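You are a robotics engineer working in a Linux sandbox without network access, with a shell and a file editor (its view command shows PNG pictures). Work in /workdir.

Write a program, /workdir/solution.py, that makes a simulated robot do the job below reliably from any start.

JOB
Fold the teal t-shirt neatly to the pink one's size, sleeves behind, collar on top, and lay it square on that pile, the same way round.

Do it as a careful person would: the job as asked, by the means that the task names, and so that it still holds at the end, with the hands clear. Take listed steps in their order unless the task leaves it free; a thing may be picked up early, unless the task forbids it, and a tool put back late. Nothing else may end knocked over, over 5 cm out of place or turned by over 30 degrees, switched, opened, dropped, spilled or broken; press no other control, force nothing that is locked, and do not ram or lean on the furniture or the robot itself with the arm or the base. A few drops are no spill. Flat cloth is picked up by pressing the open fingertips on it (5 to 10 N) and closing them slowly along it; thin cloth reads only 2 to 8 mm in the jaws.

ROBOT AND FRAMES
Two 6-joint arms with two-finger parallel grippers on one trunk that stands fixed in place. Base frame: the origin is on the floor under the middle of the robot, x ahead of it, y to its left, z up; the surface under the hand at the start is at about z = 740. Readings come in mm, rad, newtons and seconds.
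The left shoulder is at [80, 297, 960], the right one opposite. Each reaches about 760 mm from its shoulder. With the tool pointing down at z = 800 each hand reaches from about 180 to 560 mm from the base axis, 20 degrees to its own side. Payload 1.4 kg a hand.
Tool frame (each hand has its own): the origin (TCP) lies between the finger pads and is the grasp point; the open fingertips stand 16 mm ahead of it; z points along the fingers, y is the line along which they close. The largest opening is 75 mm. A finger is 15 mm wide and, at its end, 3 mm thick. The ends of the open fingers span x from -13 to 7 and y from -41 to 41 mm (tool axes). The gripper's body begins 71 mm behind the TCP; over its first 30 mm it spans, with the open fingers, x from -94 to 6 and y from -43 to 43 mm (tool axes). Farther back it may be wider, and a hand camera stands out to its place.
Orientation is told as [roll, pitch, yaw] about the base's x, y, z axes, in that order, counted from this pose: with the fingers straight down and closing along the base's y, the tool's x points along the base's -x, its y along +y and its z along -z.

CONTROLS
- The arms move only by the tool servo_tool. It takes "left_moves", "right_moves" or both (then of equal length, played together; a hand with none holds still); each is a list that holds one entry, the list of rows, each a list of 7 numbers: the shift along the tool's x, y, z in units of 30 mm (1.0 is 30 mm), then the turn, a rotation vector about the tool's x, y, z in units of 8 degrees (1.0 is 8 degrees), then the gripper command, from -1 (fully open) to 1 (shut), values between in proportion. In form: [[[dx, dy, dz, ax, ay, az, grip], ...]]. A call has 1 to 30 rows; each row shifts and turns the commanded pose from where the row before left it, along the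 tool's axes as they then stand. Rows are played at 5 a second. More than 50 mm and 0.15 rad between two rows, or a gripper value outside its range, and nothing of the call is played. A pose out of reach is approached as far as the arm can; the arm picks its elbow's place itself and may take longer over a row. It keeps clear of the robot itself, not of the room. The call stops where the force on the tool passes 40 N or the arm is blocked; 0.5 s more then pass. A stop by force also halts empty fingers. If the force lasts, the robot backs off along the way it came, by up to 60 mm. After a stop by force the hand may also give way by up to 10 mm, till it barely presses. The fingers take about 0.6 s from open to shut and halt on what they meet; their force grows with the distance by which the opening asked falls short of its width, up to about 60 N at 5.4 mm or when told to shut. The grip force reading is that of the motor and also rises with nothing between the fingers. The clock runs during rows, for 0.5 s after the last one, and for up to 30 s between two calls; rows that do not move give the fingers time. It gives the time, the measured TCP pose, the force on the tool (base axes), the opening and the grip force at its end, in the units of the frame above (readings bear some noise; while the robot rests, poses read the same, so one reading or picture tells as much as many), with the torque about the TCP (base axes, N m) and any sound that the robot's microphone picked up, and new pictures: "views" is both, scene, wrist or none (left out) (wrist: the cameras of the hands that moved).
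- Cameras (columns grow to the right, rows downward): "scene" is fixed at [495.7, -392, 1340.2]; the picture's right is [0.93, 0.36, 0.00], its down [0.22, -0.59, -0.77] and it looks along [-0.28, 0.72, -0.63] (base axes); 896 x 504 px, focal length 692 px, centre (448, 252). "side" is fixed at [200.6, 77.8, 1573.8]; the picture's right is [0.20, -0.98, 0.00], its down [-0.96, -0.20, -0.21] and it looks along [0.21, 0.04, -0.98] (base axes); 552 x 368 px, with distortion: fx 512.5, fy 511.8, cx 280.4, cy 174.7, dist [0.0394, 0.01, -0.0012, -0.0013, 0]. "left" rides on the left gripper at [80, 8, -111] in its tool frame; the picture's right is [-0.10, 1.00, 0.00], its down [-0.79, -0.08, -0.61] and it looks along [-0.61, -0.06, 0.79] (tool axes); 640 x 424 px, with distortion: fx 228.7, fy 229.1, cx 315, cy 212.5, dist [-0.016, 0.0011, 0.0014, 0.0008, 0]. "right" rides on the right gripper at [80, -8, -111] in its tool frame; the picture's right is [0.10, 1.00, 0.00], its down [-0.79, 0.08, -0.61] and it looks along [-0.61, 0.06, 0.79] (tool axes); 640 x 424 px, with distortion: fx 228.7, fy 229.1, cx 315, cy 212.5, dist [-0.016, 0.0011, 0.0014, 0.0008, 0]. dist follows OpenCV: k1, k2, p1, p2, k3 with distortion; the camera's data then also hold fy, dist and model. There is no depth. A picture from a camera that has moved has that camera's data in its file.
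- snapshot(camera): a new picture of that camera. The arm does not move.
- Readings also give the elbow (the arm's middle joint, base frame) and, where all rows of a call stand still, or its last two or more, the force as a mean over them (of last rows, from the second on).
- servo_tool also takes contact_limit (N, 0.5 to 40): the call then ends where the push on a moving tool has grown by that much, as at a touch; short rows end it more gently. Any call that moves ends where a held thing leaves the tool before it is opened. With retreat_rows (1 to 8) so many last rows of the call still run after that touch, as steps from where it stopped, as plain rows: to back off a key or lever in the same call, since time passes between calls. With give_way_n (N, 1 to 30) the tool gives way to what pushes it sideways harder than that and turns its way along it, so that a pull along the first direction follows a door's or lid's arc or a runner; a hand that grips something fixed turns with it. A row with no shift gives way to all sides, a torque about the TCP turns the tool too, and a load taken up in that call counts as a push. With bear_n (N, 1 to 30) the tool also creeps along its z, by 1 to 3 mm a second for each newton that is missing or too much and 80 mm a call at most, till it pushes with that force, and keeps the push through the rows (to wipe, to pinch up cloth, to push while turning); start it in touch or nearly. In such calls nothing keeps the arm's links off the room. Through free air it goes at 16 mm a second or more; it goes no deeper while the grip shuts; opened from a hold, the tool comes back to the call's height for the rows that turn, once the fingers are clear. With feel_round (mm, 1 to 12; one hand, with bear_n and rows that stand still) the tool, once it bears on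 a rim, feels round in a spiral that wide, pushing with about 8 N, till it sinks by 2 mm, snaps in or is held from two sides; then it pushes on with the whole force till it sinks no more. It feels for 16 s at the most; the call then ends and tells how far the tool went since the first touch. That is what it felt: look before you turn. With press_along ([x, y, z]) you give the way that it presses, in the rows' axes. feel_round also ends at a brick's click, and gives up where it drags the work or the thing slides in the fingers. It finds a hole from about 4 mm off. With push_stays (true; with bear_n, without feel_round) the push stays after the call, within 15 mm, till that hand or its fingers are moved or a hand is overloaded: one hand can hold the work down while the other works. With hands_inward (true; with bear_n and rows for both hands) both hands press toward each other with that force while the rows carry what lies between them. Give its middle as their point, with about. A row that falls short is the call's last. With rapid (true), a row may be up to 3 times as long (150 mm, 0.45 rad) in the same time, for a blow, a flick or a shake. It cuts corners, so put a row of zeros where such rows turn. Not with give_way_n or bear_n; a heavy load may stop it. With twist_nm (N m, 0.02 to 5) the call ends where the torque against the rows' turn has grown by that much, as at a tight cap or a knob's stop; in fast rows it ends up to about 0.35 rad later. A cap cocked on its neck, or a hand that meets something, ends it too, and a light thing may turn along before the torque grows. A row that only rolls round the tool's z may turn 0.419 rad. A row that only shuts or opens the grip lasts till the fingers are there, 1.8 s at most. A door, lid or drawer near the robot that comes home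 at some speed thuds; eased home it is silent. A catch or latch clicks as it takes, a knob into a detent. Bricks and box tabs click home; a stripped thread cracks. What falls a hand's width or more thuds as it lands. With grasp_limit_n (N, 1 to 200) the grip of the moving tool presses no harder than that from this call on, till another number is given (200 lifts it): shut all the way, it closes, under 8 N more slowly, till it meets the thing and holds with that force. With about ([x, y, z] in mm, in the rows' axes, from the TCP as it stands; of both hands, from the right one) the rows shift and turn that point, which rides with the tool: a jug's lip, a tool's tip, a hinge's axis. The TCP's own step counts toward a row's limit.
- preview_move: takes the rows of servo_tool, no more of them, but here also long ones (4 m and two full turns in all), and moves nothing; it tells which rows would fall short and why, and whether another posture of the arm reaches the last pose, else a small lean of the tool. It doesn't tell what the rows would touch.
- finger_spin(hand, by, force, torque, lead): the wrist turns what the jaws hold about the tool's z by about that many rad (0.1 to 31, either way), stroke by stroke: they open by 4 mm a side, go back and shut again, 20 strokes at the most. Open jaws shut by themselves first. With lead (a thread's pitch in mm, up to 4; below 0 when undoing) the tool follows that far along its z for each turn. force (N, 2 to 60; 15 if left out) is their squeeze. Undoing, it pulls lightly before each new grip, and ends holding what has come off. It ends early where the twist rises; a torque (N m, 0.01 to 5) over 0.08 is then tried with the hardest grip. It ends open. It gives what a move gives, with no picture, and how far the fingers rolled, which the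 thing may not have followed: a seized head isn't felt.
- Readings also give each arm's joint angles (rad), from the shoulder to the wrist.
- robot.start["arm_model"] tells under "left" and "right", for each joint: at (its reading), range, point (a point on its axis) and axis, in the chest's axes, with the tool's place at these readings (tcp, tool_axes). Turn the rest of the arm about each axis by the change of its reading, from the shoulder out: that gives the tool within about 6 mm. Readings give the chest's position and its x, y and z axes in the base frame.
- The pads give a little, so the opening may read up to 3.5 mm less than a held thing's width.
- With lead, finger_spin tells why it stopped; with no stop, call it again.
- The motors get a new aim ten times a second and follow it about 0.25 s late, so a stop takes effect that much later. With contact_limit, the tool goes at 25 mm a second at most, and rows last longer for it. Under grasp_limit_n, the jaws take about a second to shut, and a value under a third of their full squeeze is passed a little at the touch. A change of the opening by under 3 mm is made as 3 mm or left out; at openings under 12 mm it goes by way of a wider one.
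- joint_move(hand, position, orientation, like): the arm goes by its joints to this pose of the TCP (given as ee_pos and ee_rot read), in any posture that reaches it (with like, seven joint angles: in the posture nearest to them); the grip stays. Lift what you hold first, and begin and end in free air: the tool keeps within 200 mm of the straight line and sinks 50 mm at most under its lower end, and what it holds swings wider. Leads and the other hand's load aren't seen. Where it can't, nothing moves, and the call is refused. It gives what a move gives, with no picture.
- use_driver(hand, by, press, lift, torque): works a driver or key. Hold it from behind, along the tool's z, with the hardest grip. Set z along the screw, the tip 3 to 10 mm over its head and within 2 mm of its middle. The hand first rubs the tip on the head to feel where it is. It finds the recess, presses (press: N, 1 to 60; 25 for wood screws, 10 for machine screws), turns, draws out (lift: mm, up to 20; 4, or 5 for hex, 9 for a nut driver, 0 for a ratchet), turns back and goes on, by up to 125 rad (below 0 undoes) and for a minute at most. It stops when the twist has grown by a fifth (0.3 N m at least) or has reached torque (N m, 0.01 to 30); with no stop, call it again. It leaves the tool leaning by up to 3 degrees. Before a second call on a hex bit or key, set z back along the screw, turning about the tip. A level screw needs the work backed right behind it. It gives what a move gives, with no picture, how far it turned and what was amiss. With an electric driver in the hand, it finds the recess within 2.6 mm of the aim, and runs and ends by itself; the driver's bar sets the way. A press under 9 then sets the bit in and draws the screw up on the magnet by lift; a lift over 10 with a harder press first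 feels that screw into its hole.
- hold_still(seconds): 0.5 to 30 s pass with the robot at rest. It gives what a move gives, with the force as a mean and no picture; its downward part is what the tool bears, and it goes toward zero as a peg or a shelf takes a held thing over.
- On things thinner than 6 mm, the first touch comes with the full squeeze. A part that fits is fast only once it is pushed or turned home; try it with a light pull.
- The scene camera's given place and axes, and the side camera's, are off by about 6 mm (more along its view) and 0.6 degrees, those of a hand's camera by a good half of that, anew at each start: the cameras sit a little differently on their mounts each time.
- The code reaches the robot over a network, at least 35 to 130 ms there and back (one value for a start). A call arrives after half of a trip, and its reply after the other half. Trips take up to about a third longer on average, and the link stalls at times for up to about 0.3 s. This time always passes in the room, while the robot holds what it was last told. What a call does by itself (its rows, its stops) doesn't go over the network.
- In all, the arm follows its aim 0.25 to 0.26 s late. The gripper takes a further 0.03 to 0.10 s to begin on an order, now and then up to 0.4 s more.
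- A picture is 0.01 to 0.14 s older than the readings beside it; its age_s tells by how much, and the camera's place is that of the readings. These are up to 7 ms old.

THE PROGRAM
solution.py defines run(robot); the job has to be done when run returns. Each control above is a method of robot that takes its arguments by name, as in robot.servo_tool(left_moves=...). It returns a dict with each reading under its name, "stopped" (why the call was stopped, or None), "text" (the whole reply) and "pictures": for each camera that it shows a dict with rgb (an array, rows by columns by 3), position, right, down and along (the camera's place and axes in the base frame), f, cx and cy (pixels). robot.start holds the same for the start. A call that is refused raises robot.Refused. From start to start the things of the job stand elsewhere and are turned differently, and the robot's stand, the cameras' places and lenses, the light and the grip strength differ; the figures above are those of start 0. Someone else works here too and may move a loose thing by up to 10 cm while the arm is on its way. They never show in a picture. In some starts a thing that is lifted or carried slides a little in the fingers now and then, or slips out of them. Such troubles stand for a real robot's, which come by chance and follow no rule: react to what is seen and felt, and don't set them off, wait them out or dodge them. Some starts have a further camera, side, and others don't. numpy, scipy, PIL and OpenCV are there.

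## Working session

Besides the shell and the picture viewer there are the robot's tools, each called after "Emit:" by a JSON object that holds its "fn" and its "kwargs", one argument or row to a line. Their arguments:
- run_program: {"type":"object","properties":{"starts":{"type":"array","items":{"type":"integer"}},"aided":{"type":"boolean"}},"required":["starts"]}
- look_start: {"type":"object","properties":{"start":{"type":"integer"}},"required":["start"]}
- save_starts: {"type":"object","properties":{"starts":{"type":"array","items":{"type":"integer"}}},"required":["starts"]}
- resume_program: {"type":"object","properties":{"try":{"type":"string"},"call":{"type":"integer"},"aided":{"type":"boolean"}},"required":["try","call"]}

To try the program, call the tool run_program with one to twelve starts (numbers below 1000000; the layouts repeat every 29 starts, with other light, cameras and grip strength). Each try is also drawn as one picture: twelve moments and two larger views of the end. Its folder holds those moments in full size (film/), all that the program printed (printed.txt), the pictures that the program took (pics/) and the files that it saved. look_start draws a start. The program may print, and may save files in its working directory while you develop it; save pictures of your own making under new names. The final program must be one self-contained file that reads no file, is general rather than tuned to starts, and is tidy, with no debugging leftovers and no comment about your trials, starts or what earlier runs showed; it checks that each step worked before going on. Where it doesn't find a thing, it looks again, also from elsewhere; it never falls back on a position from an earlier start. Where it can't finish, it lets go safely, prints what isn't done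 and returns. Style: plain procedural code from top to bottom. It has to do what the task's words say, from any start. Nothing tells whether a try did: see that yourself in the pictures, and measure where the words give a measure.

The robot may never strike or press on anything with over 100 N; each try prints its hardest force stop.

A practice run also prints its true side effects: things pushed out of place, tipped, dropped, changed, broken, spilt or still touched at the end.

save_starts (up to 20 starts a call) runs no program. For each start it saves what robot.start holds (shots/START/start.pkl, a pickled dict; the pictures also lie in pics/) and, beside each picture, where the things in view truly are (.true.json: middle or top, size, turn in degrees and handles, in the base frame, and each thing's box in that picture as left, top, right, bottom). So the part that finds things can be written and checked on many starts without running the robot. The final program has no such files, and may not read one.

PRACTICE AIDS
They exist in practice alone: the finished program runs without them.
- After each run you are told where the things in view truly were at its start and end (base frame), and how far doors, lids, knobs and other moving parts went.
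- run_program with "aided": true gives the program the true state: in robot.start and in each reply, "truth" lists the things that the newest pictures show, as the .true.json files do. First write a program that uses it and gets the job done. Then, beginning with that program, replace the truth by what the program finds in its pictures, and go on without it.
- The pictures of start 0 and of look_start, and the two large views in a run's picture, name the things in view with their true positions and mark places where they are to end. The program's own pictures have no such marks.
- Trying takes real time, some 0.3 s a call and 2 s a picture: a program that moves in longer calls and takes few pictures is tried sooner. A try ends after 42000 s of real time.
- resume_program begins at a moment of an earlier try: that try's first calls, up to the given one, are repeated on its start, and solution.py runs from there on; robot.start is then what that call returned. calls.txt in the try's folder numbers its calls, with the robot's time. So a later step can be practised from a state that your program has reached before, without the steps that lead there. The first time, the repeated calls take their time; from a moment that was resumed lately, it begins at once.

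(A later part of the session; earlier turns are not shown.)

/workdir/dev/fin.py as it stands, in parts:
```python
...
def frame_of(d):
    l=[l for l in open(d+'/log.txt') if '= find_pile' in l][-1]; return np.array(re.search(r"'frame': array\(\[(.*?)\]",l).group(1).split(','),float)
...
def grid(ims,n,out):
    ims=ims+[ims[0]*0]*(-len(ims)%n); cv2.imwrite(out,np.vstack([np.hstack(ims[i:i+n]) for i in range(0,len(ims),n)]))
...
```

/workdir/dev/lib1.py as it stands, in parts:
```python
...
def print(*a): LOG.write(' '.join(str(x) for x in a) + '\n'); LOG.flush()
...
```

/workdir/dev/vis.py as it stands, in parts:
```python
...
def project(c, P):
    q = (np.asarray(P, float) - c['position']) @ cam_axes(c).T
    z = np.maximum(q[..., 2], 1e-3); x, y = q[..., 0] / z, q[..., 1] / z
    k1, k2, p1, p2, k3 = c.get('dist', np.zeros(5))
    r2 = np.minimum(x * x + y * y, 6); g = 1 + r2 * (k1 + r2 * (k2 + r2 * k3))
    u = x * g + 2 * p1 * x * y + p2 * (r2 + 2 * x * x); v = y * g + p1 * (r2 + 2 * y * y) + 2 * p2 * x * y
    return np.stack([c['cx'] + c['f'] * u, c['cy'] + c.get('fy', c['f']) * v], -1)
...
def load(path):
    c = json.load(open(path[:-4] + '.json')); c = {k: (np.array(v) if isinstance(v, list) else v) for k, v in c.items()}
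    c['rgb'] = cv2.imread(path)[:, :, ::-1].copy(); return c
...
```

View /tmp/top.png

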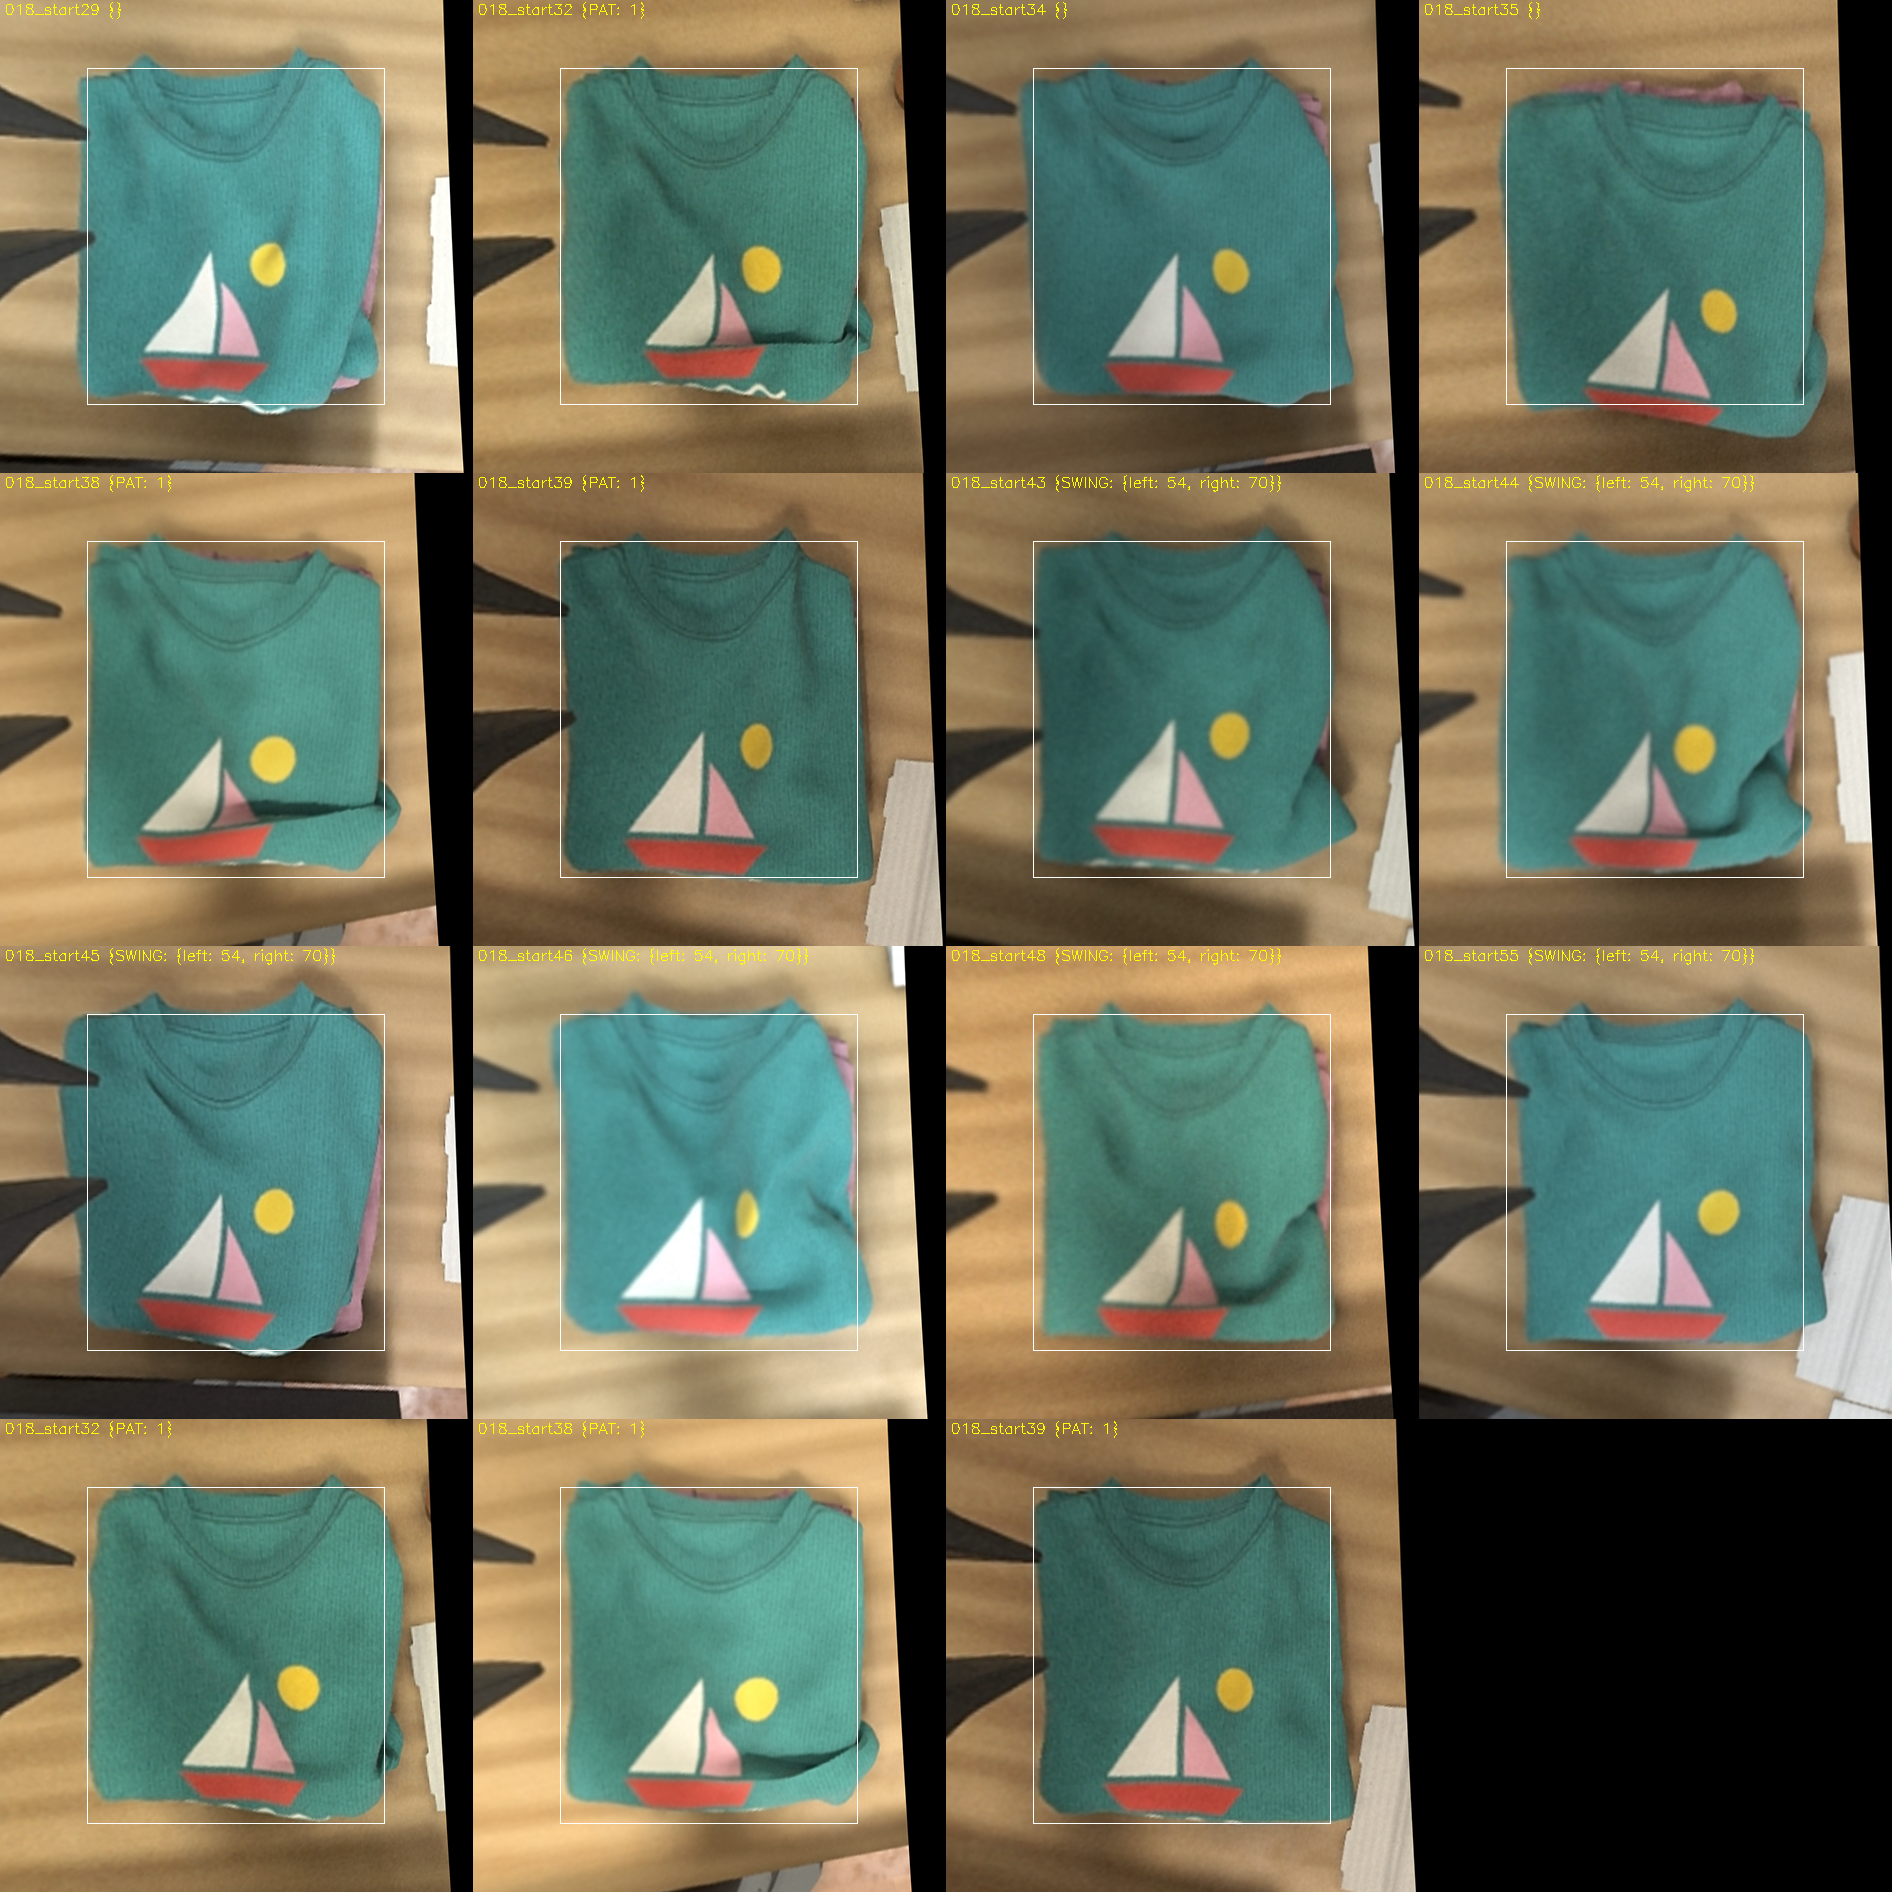

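View /workdir/runs/018_start48/film.png

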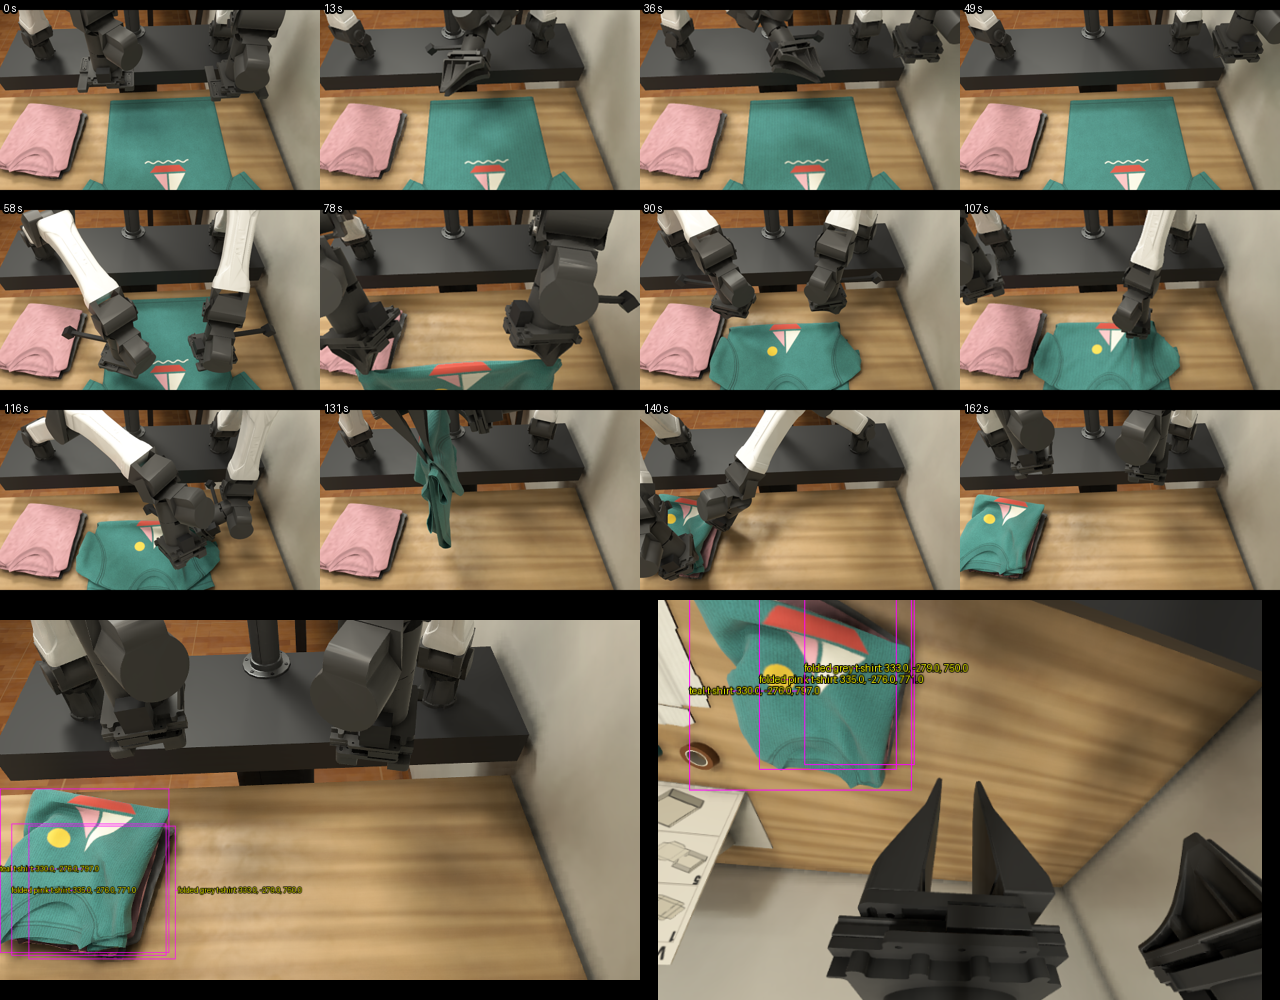

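```bash
cd /workdir; for d in runs/018_start{29,32,34,48,55}; do echo $d $(stat -c %y $d/solution.py | cut -c12-19) $(stat -c %y $d/log.txt | cut -c12-19) $(grep -o 'wall [0-9]*' $d/log.txt | tr '\n' ' '); done; cat runs/018_start48/calls.txt | sed -n '60,95p' | cut -c1-150; which gcc g++ cc clang; python3 -c "import mujoco" ; python3 -c "import numba"; nproc
```

```text
runs/018_start29 13:09:09 14:00:13 wall 1250 wall 1741 wall 2465 wall 2658 wall 2741 wall 2840 wall 2946 wall 3053 wall 3054
runs/018_start32 13:09:08 14:07:16 wall 1435 wall 1670 wall 2393 wall 2565 wall 2654 wall 2742 wall 2850 wall 2950 wall 3478 wall 3479
runs/018_start34 13:08:28 14:00:08 wall 1427 wall 1707 wall 2474 wall 2683 wall 2763 wall 2868 wall 2984 wall 3088 wall 3089
runs/018_start48 13:09:02 14:00:51 wall 1457 wall 1951 wall 2565 wall 2753 wall 2830 wall 2912 wall 3016 wall 3096 wall 3097
runs/018_start55 13:08:29 14:01:24 wall 1472 wall 1774 wall 2580 wall 2782 wall 2882 wall 2985 wall 3084 wall 3163 wall 3165
60 108.4 s servo_tool
61 109.6 s servo_tool
62 112.0 s servo_tool
63 114.2 s servo_tool
64 115.6 s servo_tool
65 115.7 s snapshot
66 115.8 s snapshot
67 117.2 s servo_tool
68 117.3 s snapshot
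69 118.5 s servo_tool
70 120.7 s servo_tool
71 123.5 s servo_tool
72 124.4 s servo_tool
73 125.8 s servo_tool
74 130.6 s servo_tool
75 130.7 s snapshot
76 133.5 s servo_tool
77 136.9 s servo_tool
78 140.2 s servo_tool
79 141.4 s servo_tool
80 143.0 s servo_tool
81 145.3 s servo_tool
82 147.5 s servo_tool
83 150.2 s servo_tool
84 150.2 s snapshot
85 151.7 s servo_tool
86 151.8 s snapshot
87 155.3 s servo_tool
88 155.3 s snapshot
89 155.4 s snapshot
90 155.5 s snapshot
91 158.7 s servo_tool
92 161.8 s servo_tool
2which: no gcc in (/usr/local/sbin:/usr/local/bin:/usr/sbin:/usr/bin:/sbin:/bin)
which: no g++ in (/usr/local/sbin:/usr/local/bin:/usr/sbin:/usr/bin:/sbin:/bin)
which: no cc in (/usr/local/sbin:/usr/local/bin:/usr/sbin:/usr/bin:/sbin:/bin)
which: no clang in (/usr/local/sbin:/usr/local/bin:/usr/sbin:/usr/bin:/sbin:/bin)
Traceback (most recent call last):
  File "<string>", line 1, in <module>
    import numba
ModuleNotFoundError: No module named 'numba'
```

```bash
cd /workdir; cat runs/018_start48/log.txt | cut -c1-210 | sed -n '/find_halved/,$p' | head -70
```

```text
 52 take_side/find_halved      t=92.8 l [ 284.6  130.  1002.5] [ -3.  -2. -12.] F [-2.  1. -2.] w 22.4 0.0 
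 52 take_side/find_halved      t=92.8 r [ 330.9 -217.9  982.3] [ 2. -1. 19.] F [-1. -0. -1.] w 22.1 0.0 
  = search_print (array([32.2, 14.3,  2. ]), np.float32(0.9497939)) 
    match take_side/find_halved frame [289.7  32.6  -0.5] moved [ 2.6  9.4 -2.5] lean [-0.  0.  0.] met 0.76 548
  = find_halved (array([289.6,  23.2,  -0.5]), array([515.9,  31.2,   2. ])) 
  grips {'left': array([298.4, 128.1,  -8.5,   4. ])}
 55 take_side/pinch            t=95.4 l [299.9 128.5 779.5] [-3. -6. -8.] F [-0.  0.  1.] w 42.4 0.0 
    stirred [0, 0, 0]
 57 take_side/pinch            t=96.7 l [297.3 128.5 756.2] [-2. -6. -8.] F [-0.  0.  1.] w 42.4 0.1 
 58 take_side/pinch/bear       t=98.9 l [295.4 129.3 743. ] [-3. -6. -8.] F [ 0. -1.  6.] w 42.5 0.2 
 59 take_side/pinch/bear       t=107.5 l [296.3 129.6 742.7] [-3. -7. -8.] F [ 1.  0. 10.] w 7.9 7.4 
 60 take_side/pinch/set_fingers t=108.4 l [296.3 129.7 742.7] [-3. -7. -8.] F [ 0. -1. 11.] w 7.9 7.1 
   TRUE [[522, 214, 742], [511, -143, 742], [400, -153, 741], [407, 233, 741]] [527.0, 38.0, 748.0] 772.0 wall 1951
 61 take_side/pinch/shift      t=109.6 l [287.4 135.5 779.6] [-2. -5. -8.] F [ 1. -1. -2.] w 7.5 5.2 
 62 take_side                  t=112.0 l [299.  129.7 776.4] [-56.  -9.   1.] F [-0. -1.  3.] w 4.4 49.1 
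 63 take_side                  t=114.2 r [476.4  31.2 910.4] [  2. -32.  23.] F [-6. -7. -2.] w 22.1 0.1 
 64 take_side                  t=115.6 r [480.6 118.6 848.6] [  3. -34.  23.] F [-5. -5. -2.] w 22.1 0.0 
    match take_side frame [513.3  47.6  -1.4] moved [ 3.  -3.4  0.6] lean [ 0.  0. -0.] met 0.90 555
  grips {'right': array([478.1, 152.9,  24.5,  33. ])}
 67 take_side/pinch            t=117.2 r [475.9 151.9 781.7] [  2. -33.  23.] F [-1.  0.  1.] w 42.1 0.1 
    stirred [1, 0, 0]
 69 take_side/pinch            t=118.5 r [476.1 151.9 754.6] [  2. -32.  23.] F [-2. -3.  1.] w 42.1 0.0 
 70 take_side/pinch/bear       t=120.7 r [478.6 154.4 746.9] [  4. -35.  22.] F [2. 2. 5.] w 42.1 0.1 
 71 take_side/pinch/bear       t=123.5 r [478.4 152.4 746.6] [  7. -40.  20.] F [1. 1. 6.] w 5.6 31.8 
 72 take_side/pinch/set_fingers t=124.4 r [478.4 152.3 746.3] [  7. -40.  20.] F [1. 2. 7.] w 5.6 32.2 
   TRUE [[506, 217, 742], [518, -116, 742], [402, -145, 741], [394, 238, 741]] [519.0, 68.0, 748.0] 790.0 wall 2565
 73 take_side/pinch/shift      t=125.8 r [460.5 132.3 755.6] [ -1. -26.  25.] F [ 5.  6. -2.] w 5.5 32.0 
 74 lay_on_pile                t=130.6 l [ 273.9   -2.6 1182.5] [-79.  -3.  -6.] F [-1.  0. -2.] w 4.2 48.3 
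 74 lay_on_pile                t=130.6 r [ 455.1   -5.4 1175.1] [ 22. -48.   3.] F [4. 3. 5.] w 5.5 32.1 
   TRUE [[499, 20, 1130], [452, -5, 894], [350, -39, 833], [404, 35, 1034]] [477.0, -11.0, 1087.0] 1194.0 wall 2753
    match lay_on_pile/follow_pile frame [ 330.4 -293.6   -9. ] moved [  1.7 -13.1  -1.4] lean [ 0.2  0.  -0.6] met 0.94 252
    match lay_on_pile/follow_pile frame [ 330.3 -293.9   -9.1] moved [11.  56.  -1.4] lean [ 0.2  0.  -0.5] met 0.94 252
    match lay_on_pile/follow_pile frame [ 330.4 -294.1  -10.2] moved [ -7.6 -82.9  -2.5] lean [ 0.2  0.  -0.5] met 0.94 252
    match lay_on_pile/follow_pile frame [ 257.7 -287.2   -8.9] moved [ -1.6 -16.   -1.2] lean [-0.   0.   0.2] met 0.48 252
    match lay_on_pile/follow_pile frame [ 263.3 -288.4   -8.5] moved [13.3 52.2 -0.8] lean [-0.1  0.   0.2] met 0.50 252
    match lay_on_pile/follow_pile frame [ 247.8 -286.8   -8. ] moved [-20.8 -84.9  -0.3] lean [-0.   0.   0.1] met 0.45 252
    match lay_on_pile/follow_pile frame [ 330.5 -293.8   -9.3] moved [-67.5  -3.8  -1.7] lean [ 0.2 -0.  -0.6] met 0.94 252
    match lay_on_pile/follow_pile frame [ 330.5 -294.    -9.1] moved [-58.2  65.3  -1.4] lean [ 0.2 -0.  -0.5] met 0.94 252
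    match lay_on_pile/follow_pile frame [ 343.2 -282.9  -35.4] moved [-64.2 -62.4 -27.7] lean [ 0.  -0.  -0.1] met 0.29 252
  = follow_pile [ 328.6 -280.6   -7.7] 
 76 lay_on_pile                t=133.5 l [ 237.6 -176.  1178.2] [-83.  -1.  -8.] F [-0.  2. -2.] w 4.2 48.9 
 76 lay_on_pile                t=133.5 r [ 422.  -196.8 1177.2] [ 27. -49.  -3.] F [-0.  1.  1.] w 5.5 31.4 
   TRUE [[469, -175, 1138], [438, -211, 901], [341, -235, 831], [383, -155, 1038]] [449.0, -208.0, 1094.0] 1201.0 wall 2830
 77 lay_on_pile                t=136.9 l [ 221.  -325.8  987.3] [-93.  -2. -16.] F [ 1. -1.  1.] w 4.1 48.2 
 77 lay_on_pile                t=136.9 r [ 403.4 -357.3  976.1] [ 26. -47.  -2.] F [-1.  0.  1.] w 5.5 31.2 
   TRUE [[455, -338, 937], [425, -307, 783], [330, -238, 788], [369, -316, 839]] [434.0, -370.0, 896.0] 1001.0 wall 2912
 78 lay_on_pile                t=140.2 l [ 241.3 -179.2  805.1] [-44.  -1. -21.] F [ 4. -3.  1.] w 3.8 46.5 
 78 lay_on_pile                t=140.2 r [ 420.9 -207.9  800.3] [ 12. -11.  14.] F [-4. -0.  0.] w 5.5 31.2 
   TRUE [[463, -232, 781], [425, -307, 783], [331, -237, 782], [373, -312, 799]] [444.0, -292.0, 795.0] 843.0 wall 3016
 79 lay_on_pile/let_go/set_fingers t=141.4 l [ 237.4 -174.7  803. ] [-43.   1. -21.] F [ 0. -1.  0.] w 21.8 0.0 
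 79 lay_on_pile/let_go/set_fingers t=141.4 r [ 431.2 -207.4  802.4] [ 12. -13.  14.] F [-0.  0.  1.] w 22.5 0.0 
 80 lay_on_pile/let_go/shift   t=143.0 l [ 231.7 -148.3  857.9] [-42.   4. -20.] F [-4.  4. -0.] w 21.8 0.0 
 80 lay_on_pile/let_go/shift   t=143.0 r [ 438.  -185.1  865.2] [ 12. -13.  14.] F [ 2. -0. -1.] w 22.5 0.0 
 81 faults/draw_back           t=145.3 l [ 306.9  150.3 1000.1] [ -3.  -2. -12.] F [-3.  2. -4.] w 21.8 0.0 
 82 faults/draw_back           t=147.5 r [ 284.1  -99.  1003.5] [ 6. -1.  7.] F [-2. -3. -2.] w 22.5 0.1 
 83 faults                     t=150.2 r [ 331.7 -233.1 1038. ] [-8. -7. 72.] F [-2. -2. -3.] w 22.5 0.1 
 85 faults                     t=151.7 r [ 325.8 -306.6 1041.4] [-10.  -4.  80.] F [3. 1. 2.] w 22.5 0.1 
  = search_print (array([ -33.9, -202. ,  -12.7]), np.float32(0.9071095)) 
 87 faults                     t=155.3 r [ 226.7 -538.7 1000.7] [-2. -4. -1.] F [-1.  2. -2.] w 22.5 0.1 
 87 faults                     t=155.3 l [356.  -89.8 904.3] [  2. -18. -98.] F [-5.  7. -3.] w 21.8 0.1 
   TRUE [[464, -233, 781], [425, -307, 783], [331, -237, 782], [373, -313, 800]] [444.0, -294.0, 789.0] 840.0 wall 3096
   TRUE [[464, -233, 781], [425, -307, 783], [331, -237, 782], [373, -313, 800]] [444.0, -294.0, 789.0] 840.0 wall 3097
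 89 draw_back                  t=158.7 l [309.  146.1 997.5] [ -2.  -2. -13.] F [ 1. -1.  1.] w 21.8 0.1 
 90 draw_back                  t=161.8 r [ 284.3 -102.9  997.5] [ 6. -1.  7.] F [-2. -2. -3.] w 22.5 0.2 
```

```bash
cd /tmp; python3 -c "import mujoco; print(mujoco.__version__)"; python3 -m pip list 2>/dev/null | head -60; free -g | head -2
```

```text
3.10.0
               total        used        free      shared  buff/cache   available
Mem:               3           0           3           0           0           3
```

```bash
cd /workdir; cat dev/fin.py | head -50; ls runs/018_start48/pics | tail -32 | grep png | tr '\n' ' '; cat /tmp/q2.py
```

```text
"""final views of a batch: python3 dev/fin.py BATCH [which] ; which: top(-1 right) / beside(-2 right) / left"""
import sys, glob, pickle, re; sys.path.insert(0,'/workdir/dev')
from vis import *
def corrected(path):
    c=load(path); d=path.split('/pics/')[0]; cam=path.split('_')[-1][:-4]
    views=sorted(glob.glob(f'{d}/view_*_{cam}.pkl')); best=None
    for v in views:
        v=pickle.load(open(v,'rb')); e=np.linalg.norm(v['position']-c['position'])+100*np.abs(v['axes']-cam_axes(c)).max()
        if best is None or e<best[0]+1e-9: best=(e,v)
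    if best and best[0]<45: v=best[1]; c=dict(c,position=v['position'],right=v['axes'][0],down=v['axes'][1],along=v['axes'][2])
    return c
def frame_of(d):
    l=[l for l in open(d+'/log.txt') if '= find_pile' in l][-1]; return np.array(re.search(r"'frame': array\(\[(.*?)\]",l).group(1).split(','),float)
def view(path,f,z=795,R=190,s=0.8):
    c=corrected(path); a=np.radians(f[2]); U,V=np.meshgrid(np.arange(R,-R,-s),np.arange(R,-R,-s),indexing='ij')
    X=f[0]+U*np.cos(a)-V*np.sin(a); Y=f[1]+U*np.sin(a)+V*np.cos(a)
    uv=project(c,np.stack([X,Y,np.full_like(X,z)],-1)).astype(np.float32)
    im=np.ascontiguousarray(cv2.remap(c['rgb'],uv[...,0],uv[...,1],cv2.INTER_CUBIC)[:,:,::-1])
    cv2.rectangle(im,(int((R-107)/s),int((R-121)/s)),(int((R+107)/s),int((R+121)/s)),(255,255,255),1)
    cv2.putText(im,path.split('runs/')[-1].split('/pics')[0]+' '+open(path.split('/pics')[0]+'/log.txt').readline()[4:-1].replace("'",''),(4,14),0,0.5,(0,255,255),1); return im
def grid(ims,n,out):
    ims=ims+[ims[0]*0]*(-len(ims)%n); cv2.imwrite(out,np.vstack([np.hstack(ims[i:i+n]) for i in range(0,len(ims),n)]))
if __name__=='__main__':
    ds=sorted(glob.glob(f'/workdir/runs/{sys.argv[1]}_start*'),key=lambda d:int(d.split('start')[-1]))
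    grid([view(sorted(glob.glob(d+'/pics/*_right.png'))[-1],frame_of(d)) for d in ds],4,'/tmp/top.png')
    def raw(d,cam,k,box):
        im=cv2.imread(sorted(glob.glob(d+f'/pics/*_{cam}.png'))[k])[box]; im=cv2.resize(im,None,fx=475/im.shape[1],fy=475/im.shape[1],interpolation=cv2.INTER_CUBIC); cv2.putText(im,d.split('/')[-1],(4,14),0,0.5,(0,255,255),1); return im
    grid([raw(d,'left',-1,np.s_[0:300,100:540]) for d in ds],4,'/tmp/left.png')
    grid([raw(d,'right',-2,np.s_[20:300,0:320]) for d in ds],4,'/tmp/beside.png')
088_scene.png 089_left.png 090_left.png 090_right.png 090_scene.png 091_left.png 091_right.png 091_scene.png 092_left.png 092_right.png 092_scene.png 099_right.png 101_right.png 103_left.png 104_scene.png 105_right.png import sys; sys.path.insert(0,'/workdir/dev')
from off import *
ims=[]
for s in sys.argv[2].split(','):
    d=f'/workdir/runs/{sys.argv[1]}_start{s}'; pics=sorted(glob.glob(d+'/pics/*.png')); n=lambda p:p.split('/')[-1][:3]
    tri=[p[:-9] for p in pics if p.endswith('_left.png') and sum(n(q)==n(p) for q in pics)==3]
    for p in (tri[-1]+'_left.png',)+((tri[-1]+'_right.png',) if len(sys.argv)>3 else ()):
        im=cv2.imread(p); im=(255*(im/max(np.percentile(im,90),1)*0.8).clip(0,1)**0.75).astype(np.uint8); im=cv2.resize(im,(480,318),interpolation=cv2.INTER_AREA); cv2.putText(im,s,(4,18),0,0.7,(0,255,255),2); ims.append(im)
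tiles(ims,4,'/tmp/a.png')
```

```bash
cd /workdir; cat > /tmp/q3.py <<'E'
import sys; sys.path.insert(0,'/workdir/dev')
from fin import *
ims=[]
for s in sys.argv[2].split(','):
    d=f'/workdir/runs/{sys.argv[1]}_start{s}'; f=frame_of(d); pics=sorted(glob.glob(d+'/pics/*.png')); n=lambda p:p.split('/')[-1][:3]
    tri=[p[:-9] for p in pics if p.endswith('_left.png') and sum(n(q)==n(p) for q in pics)>=3]
    for t in tri[-2:]:
        p=t+'_scene.png'; c=load(p); x,y=project(c,np.array([[f[0]-40,f[1]-20,850.]]))[0].astype(int)
        im=cv2.copyMakeBorder(cv2.imread(p),300,300,300,300,0)[y+300-140:y+300+140,x+300-140:x+300+140]; im=cv2.resize(im,(400,400),interpolation=cv2.INTER_CUBIC); cv2.putText(im,s,(4,18),0,0.7,(0,255,255),2); ims.append(im)
grid(ims,4,'/tmp/a.png')
E
python3 /tmp/q3.py 018 34,35,38,44,48,29
```

```text
(no output)
```

View /tmp/a.png

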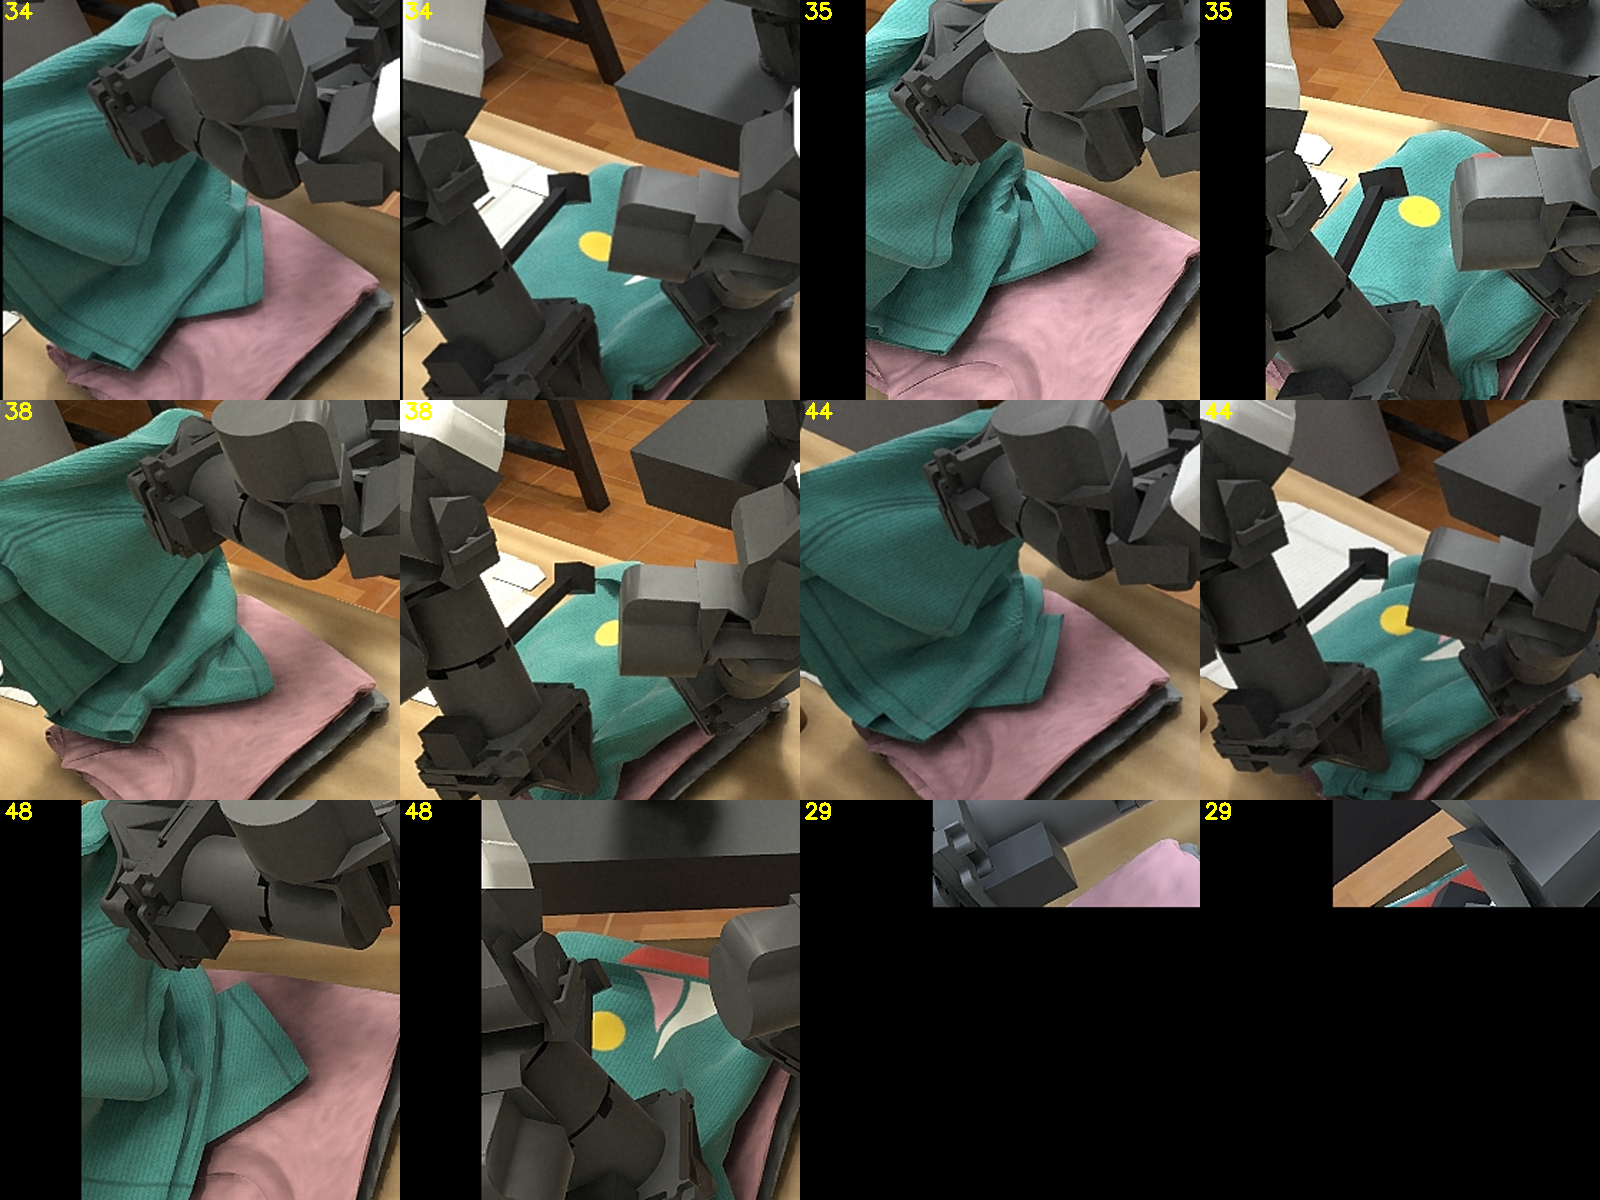

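```bash
cd /workdir; ls runs | grep -E '^01[0-7]' | tr '\n' ' '; cat > /tmp/q4.py <<'E'
import sys,glob,cv2,numpy as np
ds=sorted(glob.glob(f'/workdir/runs/{sys.argv[1]}_start*'))[:int(sys.argv[2])]
rows=[]
for d in ds:
    fs=sorted(glob.glob(d+'/film/*.png'))[-7:]
    rows.append(np.hstack([cv2.resize(cv2.imread(f),(280,158),interpolation=cv2.INTER_AREA) for f in fs]))
cv2.imwrite('/tmp/a.png',np.vstack(rows))
E
python3 /tmp/q4.py 011 8
```

```text
010_start12 010_start13 010_start15 010_start16 010_start19 010_start21 010_start25 010_start26 010_start28 010_start3 010_start5 010_start8 011_start12 011_start13 011_start15 011_start16 011_start19 011_start21 011_start25 011_start26 011_start28 011_start3 011_start5 011_start8 012_start12 012_start13 012_start15 012_start18 012_start19 012_start21 012_start25 012_start26 012_start28 012_start3 012_start5 012_start8 013_start11 013_start13 013_start17 013_start18 013_start20 013_start23 013_start25 013_start27 013_start28 013_start4 013_start8 013_start9 014_start0 014_start1 014_start11 014_start12 014_start13 014_start17 014_start22 014_start26 014_start27 014_start4 014_start7 014_start8 015_start11 015_start13 015_start17 015_start22 015_start27 015_start4 015_start8 015_start9 016_start1 016_start11 016_start12 016_start13 016_start17 016_start2 016_start21 016_start22 016_start27 016_start4 016_start7 016_start8 017_start1 017_start11 017_start12 017_start13 017_start17 017_start2 017_start21 017_start22 017_start27 017_start4 017_start7 017_start8 
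```

View /tmp/a.png

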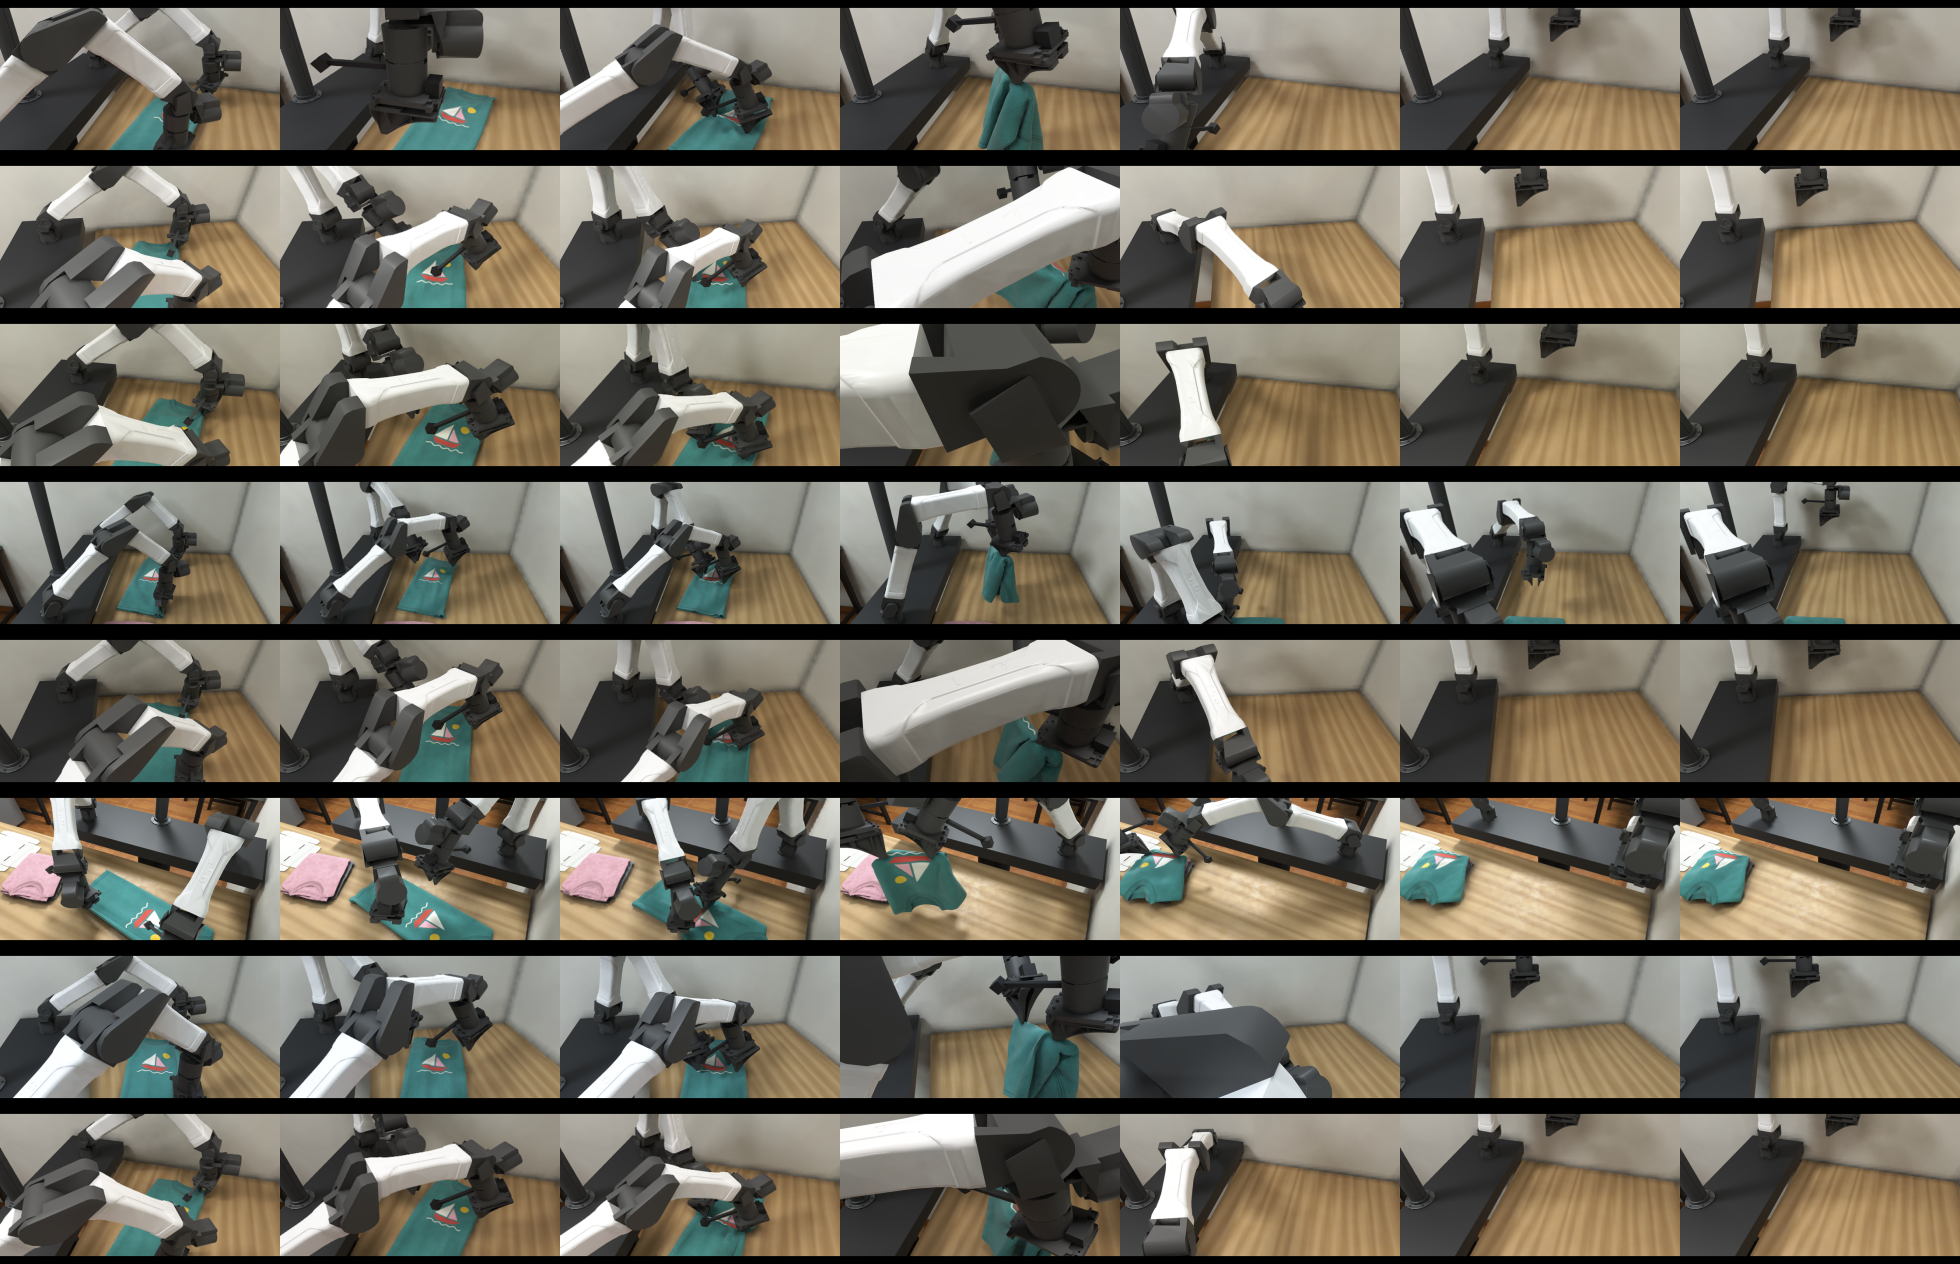

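```bash
cd /workdir; cat > /tmp/q5.py <<'E'
import sys,json; sys.path.insert(0,'/workdir/dev')
from vis import *
import glob
for d in sorted(glob.glob('/workdir/shots/*'),key=lambda d:int(d.split('/')[-1])):
    s=int(d.split('/')[-1])
    if s<int(sys.argv[1]): continue
    t=[x for f in glob.glob(d+'/pics/*.true.json') for x in (lambda j:j if isinstance(j,list) else j.get('things',[]))(json.load(open(f))) if 'pink' in x['name']]
    P={0:(334,-323),1:(324,-346),2:(348,-340),3:(388,-301),4:(391,-301),5:(339,-323),6:(360,-296),7:(391,-349),8:(404,-269),9:(391,-296),10:(405,-330),11:(379,-293),12:(310,-289),13:(500,-288),14:(374,-306),15:(359,-287),16:(312,-311),17:(433,-314),18:(388,-283),19:(335,-276),20:(441,-340),21:(396,-340),22:(335,-330),23:(420,-300),24:(334,-294),25:(442,-330),26:(360,-336),27:(463,-305),28:(460,-272)}[s%29]
    o=[]
    for cam in ('scene','side'):
        for p in glob.glob(d+f'/pics/*_{cam}.png'):
            c=load(p); uv=project(c,np.array([[P[0]-120,P[1]-120,800.]]))[0]; h,w=c['rgb'].shape[:2]
            if 15<uv[0]<w-15 and 15<uv[1]<h-15: o.append(f"{cam} {np.round(c['position'],-1).astype(int).tolist()}")
    if o: print(s,*o)
E
python3 /tmp/q5.py 0
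```

```text
7 side [40, -20, 1880]
8 side [-30, 30, 1860]
9 side [30, 30, 1870]
13 side [210, 260, 1540]
14 side [570, 240, 1900]
18 scene [720, 340, 1430]
21 scene [710, 240, 1420]
24 scene [-30, 310, 1440]
26 side [170, 70, 1910]
27 scene [800, 210, 1440]
28 scene [750, 270, 1430]
```

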